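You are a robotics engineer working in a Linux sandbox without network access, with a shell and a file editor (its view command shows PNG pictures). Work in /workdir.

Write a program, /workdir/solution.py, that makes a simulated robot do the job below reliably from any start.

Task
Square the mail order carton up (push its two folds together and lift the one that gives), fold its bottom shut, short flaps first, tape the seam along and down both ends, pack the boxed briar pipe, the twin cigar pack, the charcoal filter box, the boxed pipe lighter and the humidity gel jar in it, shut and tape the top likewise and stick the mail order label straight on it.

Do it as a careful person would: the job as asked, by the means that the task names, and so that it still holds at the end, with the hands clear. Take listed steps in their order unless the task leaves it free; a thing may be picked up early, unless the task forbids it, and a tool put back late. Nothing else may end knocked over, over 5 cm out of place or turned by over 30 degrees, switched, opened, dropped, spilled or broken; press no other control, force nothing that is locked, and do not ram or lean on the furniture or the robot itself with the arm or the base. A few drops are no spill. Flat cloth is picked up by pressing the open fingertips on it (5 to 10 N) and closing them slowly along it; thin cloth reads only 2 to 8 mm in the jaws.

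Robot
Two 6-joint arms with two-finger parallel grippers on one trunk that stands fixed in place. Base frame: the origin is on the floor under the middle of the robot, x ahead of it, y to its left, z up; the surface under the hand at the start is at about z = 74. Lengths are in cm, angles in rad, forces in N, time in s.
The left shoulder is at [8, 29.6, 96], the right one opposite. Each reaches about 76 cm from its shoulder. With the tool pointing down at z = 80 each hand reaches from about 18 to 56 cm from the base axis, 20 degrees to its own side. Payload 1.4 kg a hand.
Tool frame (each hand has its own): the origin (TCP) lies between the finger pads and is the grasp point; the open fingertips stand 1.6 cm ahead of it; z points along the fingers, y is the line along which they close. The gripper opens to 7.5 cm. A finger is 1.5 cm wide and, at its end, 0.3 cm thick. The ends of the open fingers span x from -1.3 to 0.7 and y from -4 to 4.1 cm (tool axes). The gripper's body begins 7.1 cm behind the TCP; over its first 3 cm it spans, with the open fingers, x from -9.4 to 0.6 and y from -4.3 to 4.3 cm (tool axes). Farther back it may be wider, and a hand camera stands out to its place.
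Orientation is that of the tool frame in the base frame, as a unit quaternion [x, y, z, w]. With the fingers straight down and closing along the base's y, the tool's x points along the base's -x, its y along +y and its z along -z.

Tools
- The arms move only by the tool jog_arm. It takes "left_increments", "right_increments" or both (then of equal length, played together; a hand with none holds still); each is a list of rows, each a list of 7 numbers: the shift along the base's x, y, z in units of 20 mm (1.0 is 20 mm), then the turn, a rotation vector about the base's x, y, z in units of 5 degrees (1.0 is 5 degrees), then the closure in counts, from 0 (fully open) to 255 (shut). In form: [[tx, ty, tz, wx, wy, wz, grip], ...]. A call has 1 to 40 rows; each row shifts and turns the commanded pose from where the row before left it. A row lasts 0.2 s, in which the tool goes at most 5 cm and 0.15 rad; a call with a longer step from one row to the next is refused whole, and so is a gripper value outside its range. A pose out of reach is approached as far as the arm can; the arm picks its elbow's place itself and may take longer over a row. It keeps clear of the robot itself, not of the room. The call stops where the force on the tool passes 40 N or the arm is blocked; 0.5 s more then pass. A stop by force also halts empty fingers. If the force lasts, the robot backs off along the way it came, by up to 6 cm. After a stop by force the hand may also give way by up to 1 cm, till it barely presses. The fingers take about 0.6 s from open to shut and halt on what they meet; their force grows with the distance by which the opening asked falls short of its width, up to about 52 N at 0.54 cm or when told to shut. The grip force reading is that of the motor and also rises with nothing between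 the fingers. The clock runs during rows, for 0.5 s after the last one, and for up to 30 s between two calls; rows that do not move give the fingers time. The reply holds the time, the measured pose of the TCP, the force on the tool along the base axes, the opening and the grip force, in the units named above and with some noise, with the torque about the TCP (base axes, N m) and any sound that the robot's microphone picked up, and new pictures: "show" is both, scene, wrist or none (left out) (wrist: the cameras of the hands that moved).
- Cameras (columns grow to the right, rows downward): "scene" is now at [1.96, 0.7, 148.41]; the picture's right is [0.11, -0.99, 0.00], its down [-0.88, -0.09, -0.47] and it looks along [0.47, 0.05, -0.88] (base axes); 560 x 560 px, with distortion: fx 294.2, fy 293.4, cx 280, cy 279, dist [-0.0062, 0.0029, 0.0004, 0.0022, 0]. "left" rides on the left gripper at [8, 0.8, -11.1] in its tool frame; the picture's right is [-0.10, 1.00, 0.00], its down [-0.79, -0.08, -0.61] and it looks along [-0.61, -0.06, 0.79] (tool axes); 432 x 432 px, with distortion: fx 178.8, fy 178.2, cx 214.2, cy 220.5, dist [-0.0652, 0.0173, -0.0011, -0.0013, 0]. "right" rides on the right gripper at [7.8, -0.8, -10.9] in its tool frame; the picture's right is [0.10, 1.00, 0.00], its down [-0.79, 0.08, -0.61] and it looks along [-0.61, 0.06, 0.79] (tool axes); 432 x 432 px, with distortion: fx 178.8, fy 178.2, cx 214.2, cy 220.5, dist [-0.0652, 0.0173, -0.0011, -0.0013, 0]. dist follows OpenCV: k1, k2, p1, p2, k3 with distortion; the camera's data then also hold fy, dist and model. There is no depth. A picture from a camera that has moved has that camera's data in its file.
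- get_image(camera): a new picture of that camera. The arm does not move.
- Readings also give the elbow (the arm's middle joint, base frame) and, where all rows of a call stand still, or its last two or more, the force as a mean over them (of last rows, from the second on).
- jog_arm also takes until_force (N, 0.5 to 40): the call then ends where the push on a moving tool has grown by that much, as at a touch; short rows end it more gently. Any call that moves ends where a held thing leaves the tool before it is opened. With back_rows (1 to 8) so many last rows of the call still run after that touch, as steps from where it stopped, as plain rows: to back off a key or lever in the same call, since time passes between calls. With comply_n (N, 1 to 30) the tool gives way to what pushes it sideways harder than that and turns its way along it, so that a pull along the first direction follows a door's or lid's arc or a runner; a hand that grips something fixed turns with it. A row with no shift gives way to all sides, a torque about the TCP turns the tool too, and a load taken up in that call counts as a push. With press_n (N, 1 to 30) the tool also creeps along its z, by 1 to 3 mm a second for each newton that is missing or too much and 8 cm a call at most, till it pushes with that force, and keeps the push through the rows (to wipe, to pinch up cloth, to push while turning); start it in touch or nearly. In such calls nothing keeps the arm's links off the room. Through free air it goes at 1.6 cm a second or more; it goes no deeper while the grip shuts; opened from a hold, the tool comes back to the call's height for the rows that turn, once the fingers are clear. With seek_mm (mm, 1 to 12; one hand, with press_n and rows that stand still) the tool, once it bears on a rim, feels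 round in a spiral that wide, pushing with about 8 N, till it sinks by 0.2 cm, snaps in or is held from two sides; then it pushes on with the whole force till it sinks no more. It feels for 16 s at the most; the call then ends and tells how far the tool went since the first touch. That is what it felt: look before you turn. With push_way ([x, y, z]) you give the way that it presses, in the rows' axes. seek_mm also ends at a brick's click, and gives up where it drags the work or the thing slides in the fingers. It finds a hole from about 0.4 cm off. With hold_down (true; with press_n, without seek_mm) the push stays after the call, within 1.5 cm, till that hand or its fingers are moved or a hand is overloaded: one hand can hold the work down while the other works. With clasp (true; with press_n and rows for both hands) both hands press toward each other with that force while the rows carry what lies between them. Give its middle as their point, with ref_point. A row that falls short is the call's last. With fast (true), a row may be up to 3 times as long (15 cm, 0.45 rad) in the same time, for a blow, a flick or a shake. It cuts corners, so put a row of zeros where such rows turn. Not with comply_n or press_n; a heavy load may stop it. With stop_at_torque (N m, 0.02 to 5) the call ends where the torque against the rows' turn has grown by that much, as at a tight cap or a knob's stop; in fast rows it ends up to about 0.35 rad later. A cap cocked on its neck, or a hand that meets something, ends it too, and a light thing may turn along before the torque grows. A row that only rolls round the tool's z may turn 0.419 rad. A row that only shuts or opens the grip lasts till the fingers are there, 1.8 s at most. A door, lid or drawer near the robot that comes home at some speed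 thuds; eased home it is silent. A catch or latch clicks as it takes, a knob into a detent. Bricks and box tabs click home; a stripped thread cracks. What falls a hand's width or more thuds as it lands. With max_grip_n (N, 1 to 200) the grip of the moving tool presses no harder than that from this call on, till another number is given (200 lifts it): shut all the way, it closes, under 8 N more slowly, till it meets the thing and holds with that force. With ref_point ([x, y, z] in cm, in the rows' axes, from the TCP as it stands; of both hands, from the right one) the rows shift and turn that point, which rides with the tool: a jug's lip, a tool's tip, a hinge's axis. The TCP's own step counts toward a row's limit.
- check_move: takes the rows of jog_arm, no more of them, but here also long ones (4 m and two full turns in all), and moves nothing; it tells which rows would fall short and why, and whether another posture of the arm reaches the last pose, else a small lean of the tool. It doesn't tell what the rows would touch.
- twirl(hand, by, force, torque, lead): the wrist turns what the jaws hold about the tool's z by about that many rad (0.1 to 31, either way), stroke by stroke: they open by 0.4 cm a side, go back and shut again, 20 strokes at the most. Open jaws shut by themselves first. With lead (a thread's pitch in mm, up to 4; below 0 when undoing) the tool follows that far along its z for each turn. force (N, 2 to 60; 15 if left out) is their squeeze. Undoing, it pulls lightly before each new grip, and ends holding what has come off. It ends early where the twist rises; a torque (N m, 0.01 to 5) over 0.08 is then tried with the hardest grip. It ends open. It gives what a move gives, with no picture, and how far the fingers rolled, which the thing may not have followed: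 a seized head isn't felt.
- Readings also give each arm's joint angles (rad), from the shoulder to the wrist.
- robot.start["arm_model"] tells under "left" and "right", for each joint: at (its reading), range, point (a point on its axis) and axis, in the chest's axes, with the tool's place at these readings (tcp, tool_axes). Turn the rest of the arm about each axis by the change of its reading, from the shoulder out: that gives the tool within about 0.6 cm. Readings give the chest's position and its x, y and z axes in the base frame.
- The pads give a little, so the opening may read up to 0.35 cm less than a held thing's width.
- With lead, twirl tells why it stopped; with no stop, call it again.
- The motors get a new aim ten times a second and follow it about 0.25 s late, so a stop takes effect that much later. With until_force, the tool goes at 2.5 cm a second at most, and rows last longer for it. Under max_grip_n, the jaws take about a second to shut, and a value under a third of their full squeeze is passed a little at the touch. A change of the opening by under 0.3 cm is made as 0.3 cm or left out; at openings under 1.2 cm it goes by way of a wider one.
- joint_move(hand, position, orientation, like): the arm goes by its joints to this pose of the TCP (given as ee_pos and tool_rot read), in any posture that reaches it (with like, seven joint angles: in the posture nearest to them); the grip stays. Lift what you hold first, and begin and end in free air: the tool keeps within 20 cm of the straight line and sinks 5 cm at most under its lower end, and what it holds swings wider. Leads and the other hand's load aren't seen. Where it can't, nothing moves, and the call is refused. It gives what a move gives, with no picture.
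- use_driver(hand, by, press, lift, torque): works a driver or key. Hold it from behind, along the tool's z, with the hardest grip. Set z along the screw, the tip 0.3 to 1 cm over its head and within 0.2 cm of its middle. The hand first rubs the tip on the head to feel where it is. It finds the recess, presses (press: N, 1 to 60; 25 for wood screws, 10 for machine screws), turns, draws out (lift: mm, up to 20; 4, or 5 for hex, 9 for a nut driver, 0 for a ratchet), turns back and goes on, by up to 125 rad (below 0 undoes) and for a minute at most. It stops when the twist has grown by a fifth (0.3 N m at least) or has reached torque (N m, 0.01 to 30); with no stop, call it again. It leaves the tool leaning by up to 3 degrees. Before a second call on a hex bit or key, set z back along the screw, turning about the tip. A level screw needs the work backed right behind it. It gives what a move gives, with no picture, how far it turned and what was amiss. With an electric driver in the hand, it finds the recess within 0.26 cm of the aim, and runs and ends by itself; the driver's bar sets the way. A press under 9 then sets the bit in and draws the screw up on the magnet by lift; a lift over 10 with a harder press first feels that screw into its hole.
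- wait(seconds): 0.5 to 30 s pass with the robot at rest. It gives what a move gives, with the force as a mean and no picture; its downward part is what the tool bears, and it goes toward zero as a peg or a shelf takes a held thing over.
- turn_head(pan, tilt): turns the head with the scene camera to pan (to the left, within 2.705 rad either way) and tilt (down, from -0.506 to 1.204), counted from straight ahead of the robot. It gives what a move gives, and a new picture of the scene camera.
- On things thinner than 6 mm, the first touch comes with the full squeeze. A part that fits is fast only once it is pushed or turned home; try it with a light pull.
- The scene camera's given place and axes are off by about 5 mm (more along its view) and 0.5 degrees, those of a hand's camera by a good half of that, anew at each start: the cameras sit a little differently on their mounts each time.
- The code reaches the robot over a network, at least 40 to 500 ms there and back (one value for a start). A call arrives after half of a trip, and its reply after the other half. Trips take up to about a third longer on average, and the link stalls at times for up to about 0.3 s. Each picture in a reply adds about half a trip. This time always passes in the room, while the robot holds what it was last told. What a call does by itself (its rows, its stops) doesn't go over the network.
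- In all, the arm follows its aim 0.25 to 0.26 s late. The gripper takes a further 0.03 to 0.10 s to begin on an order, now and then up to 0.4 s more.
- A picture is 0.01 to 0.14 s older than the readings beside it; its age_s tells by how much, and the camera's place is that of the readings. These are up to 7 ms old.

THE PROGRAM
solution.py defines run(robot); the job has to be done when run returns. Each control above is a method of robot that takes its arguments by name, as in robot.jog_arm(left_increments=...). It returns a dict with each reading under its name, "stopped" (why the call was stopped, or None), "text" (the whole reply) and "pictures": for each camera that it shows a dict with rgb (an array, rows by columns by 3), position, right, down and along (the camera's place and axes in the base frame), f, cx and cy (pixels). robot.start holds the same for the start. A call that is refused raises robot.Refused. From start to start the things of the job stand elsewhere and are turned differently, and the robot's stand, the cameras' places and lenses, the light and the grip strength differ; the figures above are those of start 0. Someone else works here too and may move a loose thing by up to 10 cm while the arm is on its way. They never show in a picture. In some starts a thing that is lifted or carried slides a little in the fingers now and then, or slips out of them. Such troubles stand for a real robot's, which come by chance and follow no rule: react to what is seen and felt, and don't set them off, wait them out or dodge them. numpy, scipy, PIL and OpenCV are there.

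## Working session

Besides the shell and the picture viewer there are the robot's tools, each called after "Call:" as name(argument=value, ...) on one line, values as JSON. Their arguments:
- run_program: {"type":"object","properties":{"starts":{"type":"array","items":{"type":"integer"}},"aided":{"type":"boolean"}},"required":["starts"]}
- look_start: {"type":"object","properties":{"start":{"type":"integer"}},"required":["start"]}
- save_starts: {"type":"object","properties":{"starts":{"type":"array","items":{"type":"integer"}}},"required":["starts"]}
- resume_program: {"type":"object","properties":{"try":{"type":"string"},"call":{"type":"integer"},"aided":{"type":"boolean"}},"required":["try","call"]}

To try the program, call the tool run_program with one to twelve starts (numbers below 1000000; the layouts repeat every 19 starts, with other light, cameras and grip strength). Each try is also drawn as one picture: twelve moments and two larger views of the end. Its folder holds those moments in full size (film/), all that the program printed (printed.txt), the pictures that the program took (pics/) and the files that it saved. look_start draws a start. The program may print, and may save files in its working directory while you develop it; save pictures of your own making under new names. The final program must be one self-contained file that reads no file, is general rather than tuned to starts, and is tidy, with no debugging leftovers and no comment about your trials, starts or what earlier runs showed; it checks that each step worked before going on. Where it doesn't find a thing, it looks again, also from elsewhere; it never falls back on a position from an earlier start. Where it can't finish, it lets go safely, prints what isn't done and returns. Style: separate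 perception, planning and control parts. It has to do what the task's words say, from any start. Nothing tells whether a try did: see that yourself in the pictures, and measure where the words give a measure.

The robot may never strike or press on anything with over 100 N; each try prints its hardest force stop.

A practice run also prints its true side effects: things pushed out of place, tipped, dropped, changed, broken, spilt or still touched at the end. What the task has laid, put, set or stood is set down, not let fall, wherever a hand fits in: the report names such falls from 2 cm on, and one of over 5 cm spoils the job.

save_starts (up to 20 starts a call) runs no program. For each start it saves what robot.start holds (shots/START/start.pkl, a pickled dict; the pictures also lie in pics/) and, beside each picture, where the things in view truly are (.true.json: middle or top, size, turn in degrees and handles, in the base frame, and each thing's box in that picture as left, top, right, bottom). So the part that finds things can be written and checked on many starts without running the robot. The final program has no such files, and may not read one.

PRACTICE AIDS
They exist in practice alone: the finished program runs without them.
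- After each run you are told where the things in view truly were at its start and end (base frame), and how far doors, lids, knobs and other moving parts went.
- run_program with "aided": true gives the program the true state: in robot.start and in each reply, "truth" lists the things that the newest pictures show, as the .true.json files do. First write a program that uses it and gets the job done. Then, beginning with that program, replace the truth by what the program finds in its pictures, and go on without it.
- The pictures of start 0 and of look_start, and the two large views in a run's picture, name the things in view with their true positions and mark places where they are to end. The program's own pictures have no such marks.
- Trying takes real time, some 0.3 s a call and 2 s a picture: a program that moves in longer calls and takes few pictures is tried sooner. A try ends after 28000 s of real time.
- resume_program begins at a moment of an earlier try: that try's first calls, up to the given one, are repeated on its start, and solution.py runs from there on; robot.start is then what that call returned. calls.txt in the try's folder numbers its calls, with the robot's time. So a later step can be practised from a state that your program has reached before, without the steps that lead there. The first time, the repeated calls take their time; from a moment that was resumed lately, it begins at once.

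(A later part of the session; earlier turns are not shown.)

```bash
cd /workdir && wc -l src/*.py
```

```text
   148 src/10_geometry.py
   158 src/15_arm.py
   225 src/20_vision.py
   177 src/25_things.py
    76 src/30_calibration.py
   131 src/35_world.py
   170 src/40_planning.py
   279 src/45_gestures.py
   169 src/50_layout.py
   186 src/60_control.py
   174 src/70_skills.py
   259 src/80_job.py
  2152 total
```

```bash
cd /workdir && cat src/80_job.py
```

```text
# ======================================================================================
# The job
# ======================================================================================

class Job(Worker):
    def __init__(self, robot):
        super().__init__(robot)
        self.layout = self.gun_rest = None

    def steps(self):
        step = functools.partial
        return [("look round", self.get_ready), ("make room", self.make_room),
                ("square the carton up", self.square_up),
                ("fold the bottom shut", self.fold_bottom), ("tape the bottom", step(self.tape, BOTTOM)),
                ("turn the carton over", self.turn_over),
                *((f"pack the {name}", step(self.pack, name)) for name in SLOTS),
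                ("fold the top shut", self.fold_top), ("tape the top", step(self.tape, TOP)),
                ("stick the label on", self.stick_label), ("put the tape gun back", self.return_gun)]

    def rim(self):
        return self.world.carton.rim

    def note(self, **changes):
        self.world.carton = self.world.carton.but(**changes)

    def make_room(self):
        self.layout = Layout(self.world, self.arms)
        for name in sorted(GOODS, key=lambda name: norm(self.world.places[name].at() - self.arms[LEFT].shoulder)):
            for _ in range(5):
                if self.layout.lies_well(name):
                    break
                plan = self.layout.plan_staging(name)
                if plan:
                    self.shift(name, *plan)
                else:
                    self.draw_nearer(name)
                self.park(*SIDE)
                if self.world.places[name].z == TABLE_Z:
                    self.find(name)

    def draw_nearer(self, name):
        gesture, toward = self.layout.plan_rake(name)
        way, = self.approach(name, lambda: replace(self.world.places[name], yaw=toward.yaw), gesture)
        self.body.move(**{gesture.hand: way["enter"]}, speed=6)
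        self.body.settle(gesture.hand)
        self.body.move(**{gesture.hand: way["draw"] + way["leave"]}, speed=5)

    def square_up(self):
        def span():
            return norm(self.body.left.pose().point - self.body.right.pose().point)

        place = self.layout.opening
        left, right = self.approach(FLAT, lambda: self.world.places[FLAT], *(
            push_fold(hand).only("enter", "land", costs=self.rate(push_fold(hand).only("carry", "open"), place, FLAT)) for hand in SIDE))
        self.body.move(left["enter"] + left["land"], right["enter"] + right["land"], speed=5)
        expect(span() > LENGTH + WIDTH - 1.5, "the fingers have slid over the folds")
        self.body.move(left.gliding("carry", place), right.gliding("carry", place), speed=5)
        left, right, self.world.places[FLAT] = left.at(place), right.at(place), place
        for push_left, push_right in zip(left["push"], right["push"]):
            self.body.move(left["carry"] + [push_left], right["carry"] + [push_right], hold=3)
            self.body.move(left["crack"], right["crack"], speed=6, hold=2)
            if span() < LENGTH + WIDTH - 1.7:
                break
        else:
            self.body.move(left["land"][::-1], right["land"][::-1], speed=5)
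            raise Trouble("the folds did not give")
        self.body.move(left["open"], right["open"], speed=7, hold=10)
        opened = span()
        self.body.move(left["leave"], right["leave"], speed=6)
        self.world.carton = Carton(self.world.places.pop(FLAT), lying=True, shear=45)
        self.find_carton(loose=15)
        expect(opened < 29 and self.world.carton.shear > 30, "the carton has not opened")

    def stand_up(self, end, target):
        """Swings the lying carton up by a flap, which the right hand keeps hold of."""
        carton = self.world.carton
        lift, _, ahead = flap_lift(carton)
        costs = hold_far_flap().rate(self.arms[RIGHT], standing(target, end).rim, self.world.obstacles())
        start, = self.approach(CARTON, lambda: flap_lift(self.world.carton)[1], lift.only(costs=costs))
        self.body.move(right=start["enter"], speed=6)
        self.body.move(right=start["hook"], speed=4, hold=3)
        self.body.move(right=start["raise"], speed=6, hold=3)
        expect(0.1 < self.body.right.width < 1, "the flap is not in the fingers")
        parts = np.linspace(0, 1, len(start["swing"]))
        ways = [start.at(start.place.toward(target.sub(ahead), part)) for part in parts]
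        middle = target.sub(WIDTH / 2 * (1 - sind(carton.shear)), WIDTH / 2 * cosd(carton.shear))
        self.body.right.cargo = Cargo.of([], ways[-1]["set"][0], CARTON_WEIGHT, middle.at(up=carton.height - WALL / 2))
        self.body.move(right=[way["swing"][k] for k, way in enumerate(ways)], speed=8)
        self.body.right.cargo = Cargo()
        self.body.move(right=ways[-1]["set"], speed=5)
        self.note(place=middle, lying=False)
        expect(self.see_carton(loose=8 if end == BOTTOM else 1), "the carton does not stand")
        return hold_far_flap().way(start.style, standing(target, end).rim)

    def release(self, hand, way):
        self.body.grip(hand, way["leave"][0].opening)
        self.body.move(**{hand: way["leave"]}, speed=7)

    def fold_bottom(self):
        self.fold(BOTTOM, self.stand_up(BOTTOM, self.layout.folding[BOTTOM]))

    def fold_top(self):
        rim = standing(self.layout.folding[TOP], TOP).rim
        costs = hold_far_flap().rate(self.arms[RIGHT], rim, self.world.obstacles())
        holding, = self.approach(CARTON, self.rim, hold_far_flap().only("enter", costs=costs))
        self.body.move(right=holding["enter"], speed=6)
        expect(0.1 < self.body.grip(RIGHT) < 1, "the far flap is not in the fingers")
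        glide = holding.gliding("hold", rim)
        self.body.move(right=[aim.but(force=2 * Z) for aim in glide] + glide[-1:], speed=6)
        self.note(place=self.layout.folding[TOP])
        self.see_carton()
        self.fold(TOP, holding.at(rim))

    def fold(self, end, holding):
        """Folds one end shut, beginning with the far flap in the right hand."""
        bend = 0.53 * DEEPEST_FOLD[end]
        self.fold_short_flap(fold_short_flap(LEFT, DEEPEST_FOLD[end], self.world.carton.shear if end == BOTTOM else 90))
        self.note(place=replace(self.rim(), z=TABLE_Z), shear=89, upper=(0, 0, 0, bend))
        pinch = self.pinch_near_flap()
        self.release(RIGHT, holding)
        self.fold_short_flap(fold_short_flap(RIGHT, DEEPEST_FOLD[end]))
        self.note(upper=(0, bend, 0, bend))
        self.fold_long_flaps(pinch, end)

    def fold_short_flap(self, gesture):
        """Goes on as the flap gives, and pushes harder where it rubs. The other hand holds the carton."""
        hand, holder = self.body.hands[gesture.hand], self.other(gesture.hand)
        way, = self.approach(CARTON, self.rim, gesture)
        self.body.move(**{hand.name: way["enter"]}, speed=7)
        for aim in way["fold"]:
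            for gain in (1, 1.7, 2.4):
                push = gain * aim.force
                self.body.move(**{hand.name: aim.but(force=push), holder.name: holder.aim.but(force=-0.8 * push * (1, 1, 0))}, speed=5)
                lag = (holder.miss - hand.miss) @ unit(push)
                if lag < 1.2:
                    break
            expect(lag < 3, f"the {hand.name} flap did not fold")
        self.body.move(**{hand.name: way["leave"], holder.name: holder.aim.relaxed()})

    def pinch_near_flap(self):
        pinch, = self.approach(CARTON, self.rim, pinch_near_flap())
        self.body.move(pinch["enter"], speed=6)
        expect(0.1 < self.body.grip(LEFT) < 1, "the near flap is not in the fingers")
        return pinch

    def fold_long_flaps(self, pinch, end):
        """Folds them over the short ones, and takes the carton by the near one to where it is taped."""
        bridge, = self.approach(CARTON, self.rim, bridge_short_flaps())
        self.body.move(right=bridge["enter"] + bridge["press"], speed=5)
        self.body.move(pinch["half"], speed=5)
        expect(norm(self.body.left.miss) < 2.5, "the near flap did not fold")
        self.body.move(right=bridge["leave"], speed=8)
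        self.body.move(pinch["fold"], speed=5)
        self.note(upper=(72, 86, 0, 86))
        ramp, = self.approach(CARTON, self.rim, draw_far_flap())
        self.body.move(right=ramp["enter"] + ramp["fold"], speed=5, hold=3)
        expect(norm(self.body.right.miss) < 2.5, "the far flap did not fold")
        self.body.move(right=ramp["leave"], speed=8)
        self.note(upper=(72, 86, 48, 86))
        self.park(RIGHT)
        self.body.move(pinch["rest"], speed=5)
        self.note(place=self.layout.taping[end], upper=(40, 86, 48, 86))
        glide = pinch.gliding("rest", self.rim())
        self.body.move([aim.moved(1.2 * Z) for aim in glide] + glide[-1:], speed=7)
        self.release(LEFT, pinch.at(self.rim()))
        self.find_carton()
        expect(min(self.world.carton.upper) > 25, "the long flaps are not folded")

    def tape(self, end):
        self.find(GUN)
        self.gun_rest = self.gun_rest or self.world.places[GUN]
        if self.rate(take_gun(True), self.world.places[GUN], GUN).min() > 0.6:
            plan = self.layout.plan_gun_turn()
            expect(plan, "there is no room to turn the tape gun")
            self.shift(GUN, *plan)
        gun, run = self.world.places[GUN], run_tape(gun_grip())
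        self.pick(GUN, take_gun(True))
        press, = self.approach(CARTON, self.rim, press_for_taping(self.arms, self.rim()))
        self.body.move(press["enter"] + press["press"], speed=5, hold=3)
        expect(abs(self.body.left.miss[2]) < 1.5, "the long flaps are not held shut")
        self.note(upper=CLOSED)
        way, = self.approach(CARTON, self.rim, run.only("enter"))
        self.body.heard = ""
        self.body.move(right=way["enter"], speed=6)
        for part in ("first wall", "first edge", "first half"):
            self.body.move(right=way[part], speed=4)
        self.body.move(press["back"])
        self.see_carton()
        way = run.way(way.style, self.rim())
        for part in ("second half", "second edge", "second wall", "cut", "leave"):
            self.body.move(right=way[part], speed=4)
        heard = self.body.heard
        aims = take_gun(True).way(0, gun)["enter"]
        self.body.move(press["leave"])
        self.park(LEFT)
        self.travel(RIGHT, aims[0].but(opening=SHUT))
        self.put(GUN, RIGHT, aims)
        self.world.places[GUN] = gun
        self.find_carton()
        expect("snap" in heard, "the tape was not cut")

    def turn_over(self):
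        left, right = self.approach(CARTON, lambda: self.world.carton.place, *(
            tongs(hand).only("enter", costs=tongs(hand).only("lower").rate(self.arms[hand], self.layout.lying)) for hand in SIDE))
        self.body.move(left["enter"] + left["lift"], right["enter"] + right["lift"], speed=6)
        left, right = (tongs(hand).way(way.style, self.layout.lying) for hand, way in zip(SIDE, (left, right)))
        self.body.move(left["lower"], right["lower"], speed=6)
        self.body.move(left["leave"], right["leave"], speed=6)
        self.world.carton = Carton(self.layout.lying, lying=True, lower=CLOSED)
        self.find_carton()
        self.release(RIGHT, self.stand_up(TOP, self.layout.packing))
        self.find_carton()

    def pack(self, name):
        self.find(name)
        gesture, turns = packing_grasp(name, self.arms[LEFT], self.world.carton)
        style = self.pick(name, gesture)
        way, = self.approach(CARTON, lambda: self.world.carton.place.sub(*SLOTS[name]).sub(yaw=turns[style]),
                             gesture.in_style(style).only("carry"))
        self.put(name, LEFT, way["set"])
        self.find_carton()

    def stick_label(self):
        def spot():
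            return self.rim().sub(*LABEL_SPOT)

        self.find(FEEDER)
        gesture = carry_label().only("enter", "peel", costs=self.rate(carry_label().only("lay", "rub"), spot()))
        way, = self.approach(FEEDER, lambda: self.world.places[FEEDER].sub(up=FEEDER_HEIGHT), gesture)
        self.body.move(right=way["enter"], speed=5)
        self.body.settle(RIGHT)
        self.body.grip(RIGHT)
        self.body.move(right=way["peel"], speed=4)
        way, = self.approach(CARTON, spot, gesture.in_style(way.style).only("lay"))
        self.body.move(right=way["lay"], speed=4)
        self.body.settle(RIGHT)
        for aim in way["pin"]:
            self.body.move(right=aim, speed=3, hold=1)
        self.body.move(right=way["rub"] + way["leave"], speed=5)
        self.find_carton()

    def return_gun(self):
        self.find(GUN)
        if not self.world.places[GUN].is_near(self.gun_rest, 3, 20):
            self.shift(GUN, take_gun(False).only(costs=self.rate(take_gun(False), self.gun_rest, GUN)), self.gun_rest)
        self.park(*SIDE)


def run(robot):
    job = Job(robot)
    steps = job.steps()
    for done, (_, step) in enumerate(steps):
        try:
            step()
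        except Trouble as trouble:
            print(f"Stopped: {trouble}. Not done: {'; '.join(name for name, _ in steps[done:])}.")
            job.let_go()
            return
    print("The carton is packed, taped and labelled.")
```

```bash
cd /workdir && cat src/10_geometry.py src/15_arm.py src/35_world.py
```

```text
"""Erects a mail order carton, tapes it, packs five goods, closes it and labels it.

Parts: geometry and arm model, perception, planning, control, and the job's steps.
Lengths are in cm, forces in N, joint angles in rad and all other angles in degrees.
"""
import copy
import functools
import itertools
from dataclasses import dataclass, field, replace

import cv2
import numpy as np
from scipy.optimize import lsq_linear
from scipy.sparse.csgraph import dijkstra
from scipy.spatial.distance import cdist
from scipy.spatial.transform import Rotation

# ======================================================================================
# Geometry
# ======================================================================================

X, Y, Z = np.eye(3)
ZERO = np.zeros(3)
DOWN = np.diag([-1.0, 1.0, -1.0])
TABLE_Z = 74.0


def sind(angle):
    return np.sin(np.radians(angle))


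def cosd(angle):
    return np.cos(np.radians(angle))


def wrap(angle, period=360.0):
    return (angle + period / 2) % period - period / 2


def norm(vector):
    return np.linalg.norm(vector, axis=-1)


def unit(vector):
    return np.asarray(vector, float) / norm(vector)[..., None]


def heading(vector):
    return float(np.degrees(np.arctan2(vector[1], vector[0])))


def turn(axis, radians):
    """Rotation matrices about one unit axis, for one angle or an array of them."""
    x, y, z = axis
    cross = np.array([[0, -z, y], [z, 0, -x], [-y, x, 0]], float)
    angle = np.asarray(radians, float)[..., None, None]
    return np.eye(3) + np.sin(angle) * cross + (1 - np.cos(angle)) * (cross @ cross)


def rot_x(angle):
    return turn(X, np.radians(angle))


def rot_y(angle):
    return turn(Y, np.radians(angle))


def rot_z(angle):
    return turn(Z, np.radians(angle))


def from_rotvec(vector):
    angle = norm(vector)
    return turn(vector / angle, angle) if angle > 1e-12 else np.eye(3)


def to_rotvec(matrix):
    return Rotation.from_matrix(matrix).as_rotvec()


def frame(z, x):
    """Axes with the given z, and x as near to the given one as can be."""
    z = unit(z)
    x = unit(x - z * (z @ x))
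    return np.c_[x, np.cross(z, x), z]


def corners(xs, ys, zs):
    return np.array(list(itertools.product(xs, ys, zs)), float)


def cylinder(x, y, radius, heights):
    return np.array([[x + radius * cosd(a), y + radius * sind(a), z]
                     for a in range(0, 360, 15) for z in heights])


@dataclass
class Place:
    """A level frame: x ahead, y to the left, at the table's height unless told otherwise."""
    x: float
    y: float
    yaw: float
    z: float = TABLE_Z

    def __iter__(self):
        return iter((self.x, self.y, self.yaw))

    def at(self, ahead=0.0, left=0.0, up=0.0):
        return rot_z(self.yaw) @ (ahead, left, up) + (self.x, self.y, self.z)

    def sub(self, ahead=0.0, left=0.0, yaw=0.0, up=0.0):
        x, y, z = self.at(ahead, left, up)
        return Place(x, y, self.yaw + yaw, z)

    def toward(self, other, part):
        x, y, z = self.at() + part * (other.at() - self.at())
        return Place(x, y, self.yaw + part * wrap(other.yaw - self.yaw), z)

    def is_near(self, other, distance, angle, period=360.0):
        return norm(self.at() - other.at()) < distance and abs(wrap(self.yaw - other.yaw, period)) < angle

    def local(self, points):
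        return (points - self.at()) @ rot_z(self.yaw)

    def put(self, solids):
        rotation, origin = rot_z(self.yaw).T, self.at()
        return [solid @ rotation + origin for solid in solids]


def gaps(points, boxes):
    """Distance of points from the nearest of the boxes, which are given by their corners."""
    least = np.full(points.shape[:-1], 99.0)
    for box in boxes:
        edges = box[[4, 2, 1]] - box[0]
        beyond = np.abs((points - box.mean(0)) @ unit(edges).T) - norm(edges) / 2
        least = np.minimum(least, norm(np.maximum(beyond, 0)) + np.minimum(beyond.max(-1), 0))
    return least


def filled(boxes, step=2.0):
    """Points that fill boxes."""
    def fill(box):
        edges = box[[4, 2, 1]] - box[0]
        return box[0] + corners(*(np.linspace(0, 1, int(size / step) + 2) for size in norm(edges))) @ edges

    return np.vstack([fill(box) for box in boxes])


# ======================================================================================
# Arm model
# ======================================================================================

LEFT, RIGHT = "left", "right"
SIDE = {LEFT: 1.0, RIGHT: -1.0}
TIP = np.array([0.0, 0.0, 1.6])
WIDE, SHUT = 7.5, 0.0
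JOINT_LOW = np.array([-2.55, -1.5, 0.42, -1.52, 0.2, -2.04])
JOINT_HIGH = np.array([3.0, 2.03, 2.9, 1.52, 2.95, 2.04])
SERVO_STIFFNESS = np.array([80.0, 80.0, 80.0, 10.0, 10.0, 10.0])


@dataclass
class Aim:
    """The tool point `ref` is at `point` and pushes there with `force` and `moment`."""
    point: np.ndarray
    axes: np.ndarray
    opening: float = SHUT
    force: np.ndarray = field(default_factory=ZERO.copy)
    ref: np.ndarray = field(default_factory=TIP.copy)
    moment: np.ndarray = field(default_factory=ZERO.copy)

    @property
    def tcp(self):
        return self.point - self.axes @ self.ref

    def but(self, **changes):
        return replace(self, **changes)

    def moved(self, shift):
        return self.but(point=self.point + shift)

    def backed(self, distance):
        return self.moved(-distance * self.axes[:, 2])

    def put(self, place):
        """The aim in the base frame, if it is told in that of a place."""
        rotation = rot_z(place.yaw)
        return self.but(point=place.at(*self.point), axes=rotation @ self.axes,
                        force=rotation @ self.force, moment=rotation @ self.moment)

    def relaxed(self):
        return self.but(force=ZERO, moment=ZERO)

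    def about(self, ref):
        """The same aim, told for another tool point."""
        shift = self.axes @ np.subtract(ref, self.ref)
        return self.but(point=self.point + shift, ref=ref, moment=self.moment - np.cross(shift / 100, self.force))

    def time_to(self, other, speed):
        turned = np.degrees(norm(to_rotvec(other.axes @ self.axes.T)))
        return max(norm(self.about(other.ref).point - other.point) / speed, turned / 33, norm(other.force - self.force) / 20)

    def toward(self, other, part):
        start = self.about(other.ref)

        def blend(name):
            return getattr(start, name) * (1 - part) + getattr(other, name) * part

        axes = from_rotvec(to_rotvec(other.axes @ start.axes.T) * part) @ start.axes
        return other.but(point=blend("point"), axes=axes, force=blend("force"), moment=blend("moment"))


@functools.lru_cache(maxsize=None)
def hand_balls(side, opening):
    """Balls (x, y, z, radius) that fill the gripper and its camera, in tool axes."""
    balls = [(8.1, 0.8 * side, -12.1, 2.0)]
    balls += [(x, 0, -12.1, 0.9) for x in (0, 1.8, 3.6, 5.4)]
    balls += [(-4.4, 0, z, 3.1) for z in (-10.5, -14, -17)]
    balls += [(x, y, -8.1, 1.1) for x in (-8.5, -6.4, -4.4, -2.4, -0.3) for y in (-3.3, 3.3)]
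    balls += [(x, y, -8.1, 1.1) for x in (-8.5, -0.3) for y in (-1.1, 1.1)]
    for z, heel in ((1.4, -1.0), (0.4, -2.0), (-0.8, -3.2), (-2.2, -4.5), (-3.9, -6.2), (-6.1, -9.4)):
        radius = min(0.15 + 0.135 * (1.6 - z), 1.1)
        for x in np.linspace(0.65 - radius, heel + radius, 2 + int(-heel / 4)):
            balls += [(x, s * (opening / 2 + radius), z, radius) for s in (-1, 1)]
    return np.array(balls)


class Arm:
    """Kinematics of one arm, whose true joint angles are its readings plus offsets."""

    LINKS = np.array([[0, 0, 0], [2, 0, 0], [0, 0, 26.4], [-6, 0, 24.5], [0, 0, 7.4], [0, 0, 0]])

    def __init__(self, hand, offsets=np.zeros(6), shift=ZERO):
        self.hand, self.side, self.offsets = hand, SIDE[hand], offsets
        self.shoulder = np.array([6.0, 30.0 * self.side, 96.0]) + shift
        self.low, self.high = JOINT_LOW + offsets, JOINT_HIGH + offsets

    def chain(self, joints):
        """TCP, tool axes, joint places and joint axes, for one posture or an array of them."""
        rotation = np.broadcast_to(np.eye(3), joints.shape[:-1] + (3, 3))
        point, points, axes = self.shoulder, [], []
        for k, axis in enumerate((-self.side * Z, Y, Y, Y, -self.side * X, Y)):
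            point = point + rotation @ self.LINKS[k]
            points.append(point)
            axes.append(rotation @ axis)
            rotation = rotation @ turn(axis, joints[..., k])
        tcp = point + rotation @ np.array([4.4, -16.63 * self.side, 0])
        return tcp, rotation @ rot_x(90 * self.side), np.stack(points, -2), np.stack(axes, -2)

    def posture(self, tcp, axes):
        """Joint angles for tool poses, and how far (rad) they are inside their ranges."""
        wrist = tcp - 4.4 * axes[..., 0] - 16.63 * axes[..., 2] - self.shoulder
        azimuth = np.arctan2(wrist[..., 1], wrist[..., 0])
        local = turn(Z, -azimuth) @ axes
        pitch = (np.arctan2(local[..., 0, 2], local[..., 2, 2]) + 1.25) % (2 * np.pi) - 1.25
        out = norm(wrist[..., :2]) - 2 - 7.4 * np.sin(pitch)
        up = wrist[..., 2] - 7.4 * np.cos(pitch)
        upper, fore = 26.4, np.hypot(6, 24.5)
        stretch = (out ** 2 + up ** 2 - upper ** 2 - fore ** 2) / (2 * upper * fore)
        bend = np.arccos(np.clip(stretch, -1, 1))
        lift = np.arctan2(out, up) - np.arctan2(fore * np.sin(bend), upper + fore * np.cos(bend))
        elbow = bend + np.arctan2(6, 24.5)
        across = np.cos(pitch)[..., None] * local[..., 0, :] - np.sin(pitch)[..., None] * local[..., 2, :]
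        joints = np.stack([-self.side * azimuth, lift, elbow, pitch - lift - elbow,
                           np.arccos(np.clip(-self.side * local[..., 1, 2], -1, 1)),
                           self.side * np.arctan2(across[..., 1], across[..., 0])], -1)
        return joints, self.margin(joints) - np.maximum(np.abs(stretch) - 1, 0)

    def margin(self, joints):
        return np.minimum(joints - self.low, self.high - joints).min(-1)

    def strain(self, joints, point, force, moment=ZERO):
        """How far (rad) the joints have to be told beyond their places to give a push."""
        _, _, points, axes = self.chain(joints)
        torques = np.cross((point[..., None, :] - points) / 100, force[..., None, :]) + moment[..., None, :]
        return (torques * axes).sum(-1) / SERVO_STIFFNESS

    def reach(self, aim):
        """Joint angles for an aim; at a joint's end the tool leans, but keeps its point."""
        joints, _ = self.posture(aim.tcp, aim.axes)
        strain = self.strain(joints, aim.point, aim.force, aim.moment)
        low, high = self.low - np.minimum(strain, 0), self.high - np.maximum(strain, 0)
        if np.all((joints >= low) & (joints <= high)):
            return joints
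        for _ in range(6):
            joints = np.clip(joints, low, high)
            tcp, tool, points, axes = self.chain(joints)
            point = tcp + tool @ aim.ref
            miss = np.r_[aim.point - point, 1.5 * to_rotvec(aim.axes @ tool.T)]
            slopes = np.vstack([np.cross(axes, point - points).T, 1.5 * axes.T])
            bounds = np.maximum(low - joints, -0.25), np.minimum(high - joints, 0.25)
            joints = joints + lsq_linear(slopes, miss, bounds, method="bvls").x
        return joints

    def balls(self, joints, opening, cargo=()):
        """Centres and radii of balls that fill the arm, the hand and its cargo."""
        tcp, tool, points, axes = self.chain(joints)
        hand = np.vstack([hand_balls(self.side, round(opening, 1)), np.reshape(cargo, (-1, 4))])
        shoulder, elbow, pitch, wrist = (points[..., k, :] for k in (1, 2, 3, 4))
        links = [(wrist + self.side * k * axes[..., 4, :], 3.4) for k in (0, 3.5, 6.5)] + [(pitch, 4.2)]
        links += [(elbow + k * (pitch - elbow), 3.9) for k in (0, 0.2, 0.4, 0.6, 0.8)]
        links += [(shoulder + k * (elbow - shoulder), 4.3) for k in (0.5, 0.75)]
        centres = [np.stack([link[0] for link in links], -2), tcp[..., None, :] + hand[:, :3] @ tool.swapaxes(-1, -2)]
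        return np.concatenate(centres, -2), np.r_[[link[1] for link in links], hand[:, 3]]


# ======================================================================================
# Perception: keeping track of the carton and the other things
# ======================================================================================

@dataclass
class Carton:
    """The opened carton. It stands or lies; `upper` are the flaps that point up or to the robot."""
    place: Place
    lying: bool = False
    shear: float = 90.0
    upper: tuple = (0, 0, 0, 0)
    lower: tuple = (0, 0, 0, 0)

    @property
    def height(self):
        return WALL + (FLAP if self.lower[1] < 45 else BOARD / 2)

    @property
    def rim(self):
        """The frame at the height of the upper hinges, in the middle of the carton once it is square."""
        return self.place.sub(WIDTH / 2 * (sind(self.shear) - 1), -WIDTH / 2 * cosd(self.shear), up=self.height)

    @property
    def solids(self):
        if self.lying:
            return self.place.put(lying_solids(self.shear, self.upper, self.lower))
        return self.place.sub(up=self.height - WALL / 2).put(tube_solids(self.shear, self.upper, self.lower))

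    def but(self, **changes):
        return replace(self, **changes)


def fit_carton(views, guess, loose):
    """Fits place and bends to the outline; `loose` is how far (degrees) the shear may be off."""
    def carton(values):
        sway = values[8] * np.array([1, 0, -1, 0])
        return guess.but(place=Place(*values[:3]), shear=values[3], upper=tuple(values[4:8]),
                         lower=tuple(guess.lower + sway))

    bends = [0.5 if bend > 87 else 6 for bend in guess.upper]
    fit = fit_outlines(lambda values: [(view, carton(values).solids, "card") for view in views],
                       [*guess.place, guess.shear, *guess.upper, 0], [2, 2, 6, loose, *bends, 3], (14, 10, 7, 5, 3, 2, 2))
    return fit.support, carton(fit.values)


def overlay_carton(view, guess, loose, table):
    """Shifts, turns and shears the guess until its silhouette covers the most card."""
    room = view.silhouette(table.put([np.vstack([TABLE_TOP, TABLE_TOP + 25 * Z])]))
    evidence = cv2.pyrDown((2 * view.mask("card") * room - 1) * (1 - view.hidden))
    middle = guess.place.at(up=guess.height / 2)
    pixel = view.project(middle)
    reach = int(7 * view.focal[0] / norm(middle - view.position))
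    trials = []
    for turned, shear in itertools.product(range(-30, 31, 6), np.arange(-(loose // 5), loose // 5 + 1) * 10):
        trial = guess.but(place=guess.place.sub(yaw=turned), shear=max(guess.shear + shear, 3))
        scores = cv2.matchTemplate(np.pad(evidence, reach), cv2.pyrDown(view.silhouette(trial.solids)), cv2.TM_CCORR)
        _, score, _, spot = cv2.minMaxLoc(scores)
        x, y, _ = view.on_level(pixel + 2 * (np.array(spot) - reach), middle[2])[0]
        trials.append((score, trial.but(place=Place(x, y, trial.place.yaw))))
    return max(trials, key=lambda trial: trial[0])[1]


class World:
    """Where the table, the carton and the other things were last seen."""

    def __init__(self):
        self.errors = {"scene": np.zeros(6), LEFT: np.zeros(15), RIGHT: np.zeros(15)}
        self.table = None
        self.carton = None
        self.places = {}

    @property
    def boards(self):
        return self.carton.solids if self.carton else []

    def solids(self, but=None):
        solids = [solid for name, place in self.places.items() if name != but for solid in place.put(SHAPES[name].solids)]
        return solids + self.boards

    def bounds(self, but=()):
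        return [box for name, place in self.places.items() if name not in but for box in place.put(SHAPES[name].bounds)]

    def obstacles(self, but=(), carton=False):
        """The loose things, the robot's plate and whatever may stand beyond the table's edges."""
        depth, width = TABLE_SIZE / 2 + 10
        walls = [corners((depth, depth + 30), (-width, width), (-74, 100))]
        walls += [corners((10 - depth, depth), (side * width, side * (width + 30)), (-74, 100)) for side in (1, -1)]
        return self.bounds(but) + self.table.put(walls) + [PLATE] + self.boards * carton

    def room_on_table(self, points):
        return (TABLE_SIZE / 2 - np.abs(self.table.local(points)[..., :2])).min(-1)

    def survey(self, scene, names):
        """Looks for things in the scene camera's view and tells which were not found."""
        self.table = self.table or find_table(scene)
        if self.table is None:
            return list(names)
        missing = []
        for name in names:
            search = functools.partial(find_thing, scene, name, self.table, self.solids(but=name))
            place = (name in self.places and search(self.places[name])) or search()
            if place:
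                self.places[name] = place
            else:
                missing.append(name)
        return missing

    def confirm(self, views, name):
        """Refines the place of a thing and tells whether it still lies there."""
        place = fit_thing(views, name, self.places[name], self.solids(but=name))
        self.places[name] = place or self.places[name]
        return place is not None

    def follow_carton(self, views, loose=1.0):
        """Refines the carton's place and shape, and tells whether it was found."""
        def unobstructed(view):
            clutter = view.silhouette(self.bounds(), 1) * (1 - view.silhouette(self.carton.solids, 2))
            other = copy.copy(view)
            other.hidden = np.maximum(view.hidden, clutter * cv2.dilate(view.mask("card"), np.ones((3, 3))))
            return other

        views = [unobstructed(view) for view in views]
        fits = [fit_carton(views, self.carton, loose)]
        if fits[0][0] < 0.75:
            fits.append(fit_carton(views, overlay_carton(views[0], self.carton, loose, self.table), loose))
        support, carton = max(fits, key=lambda fit: fit[0])
        if support > 0.45:
            self.carton = carton
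        return support > 0.45
```

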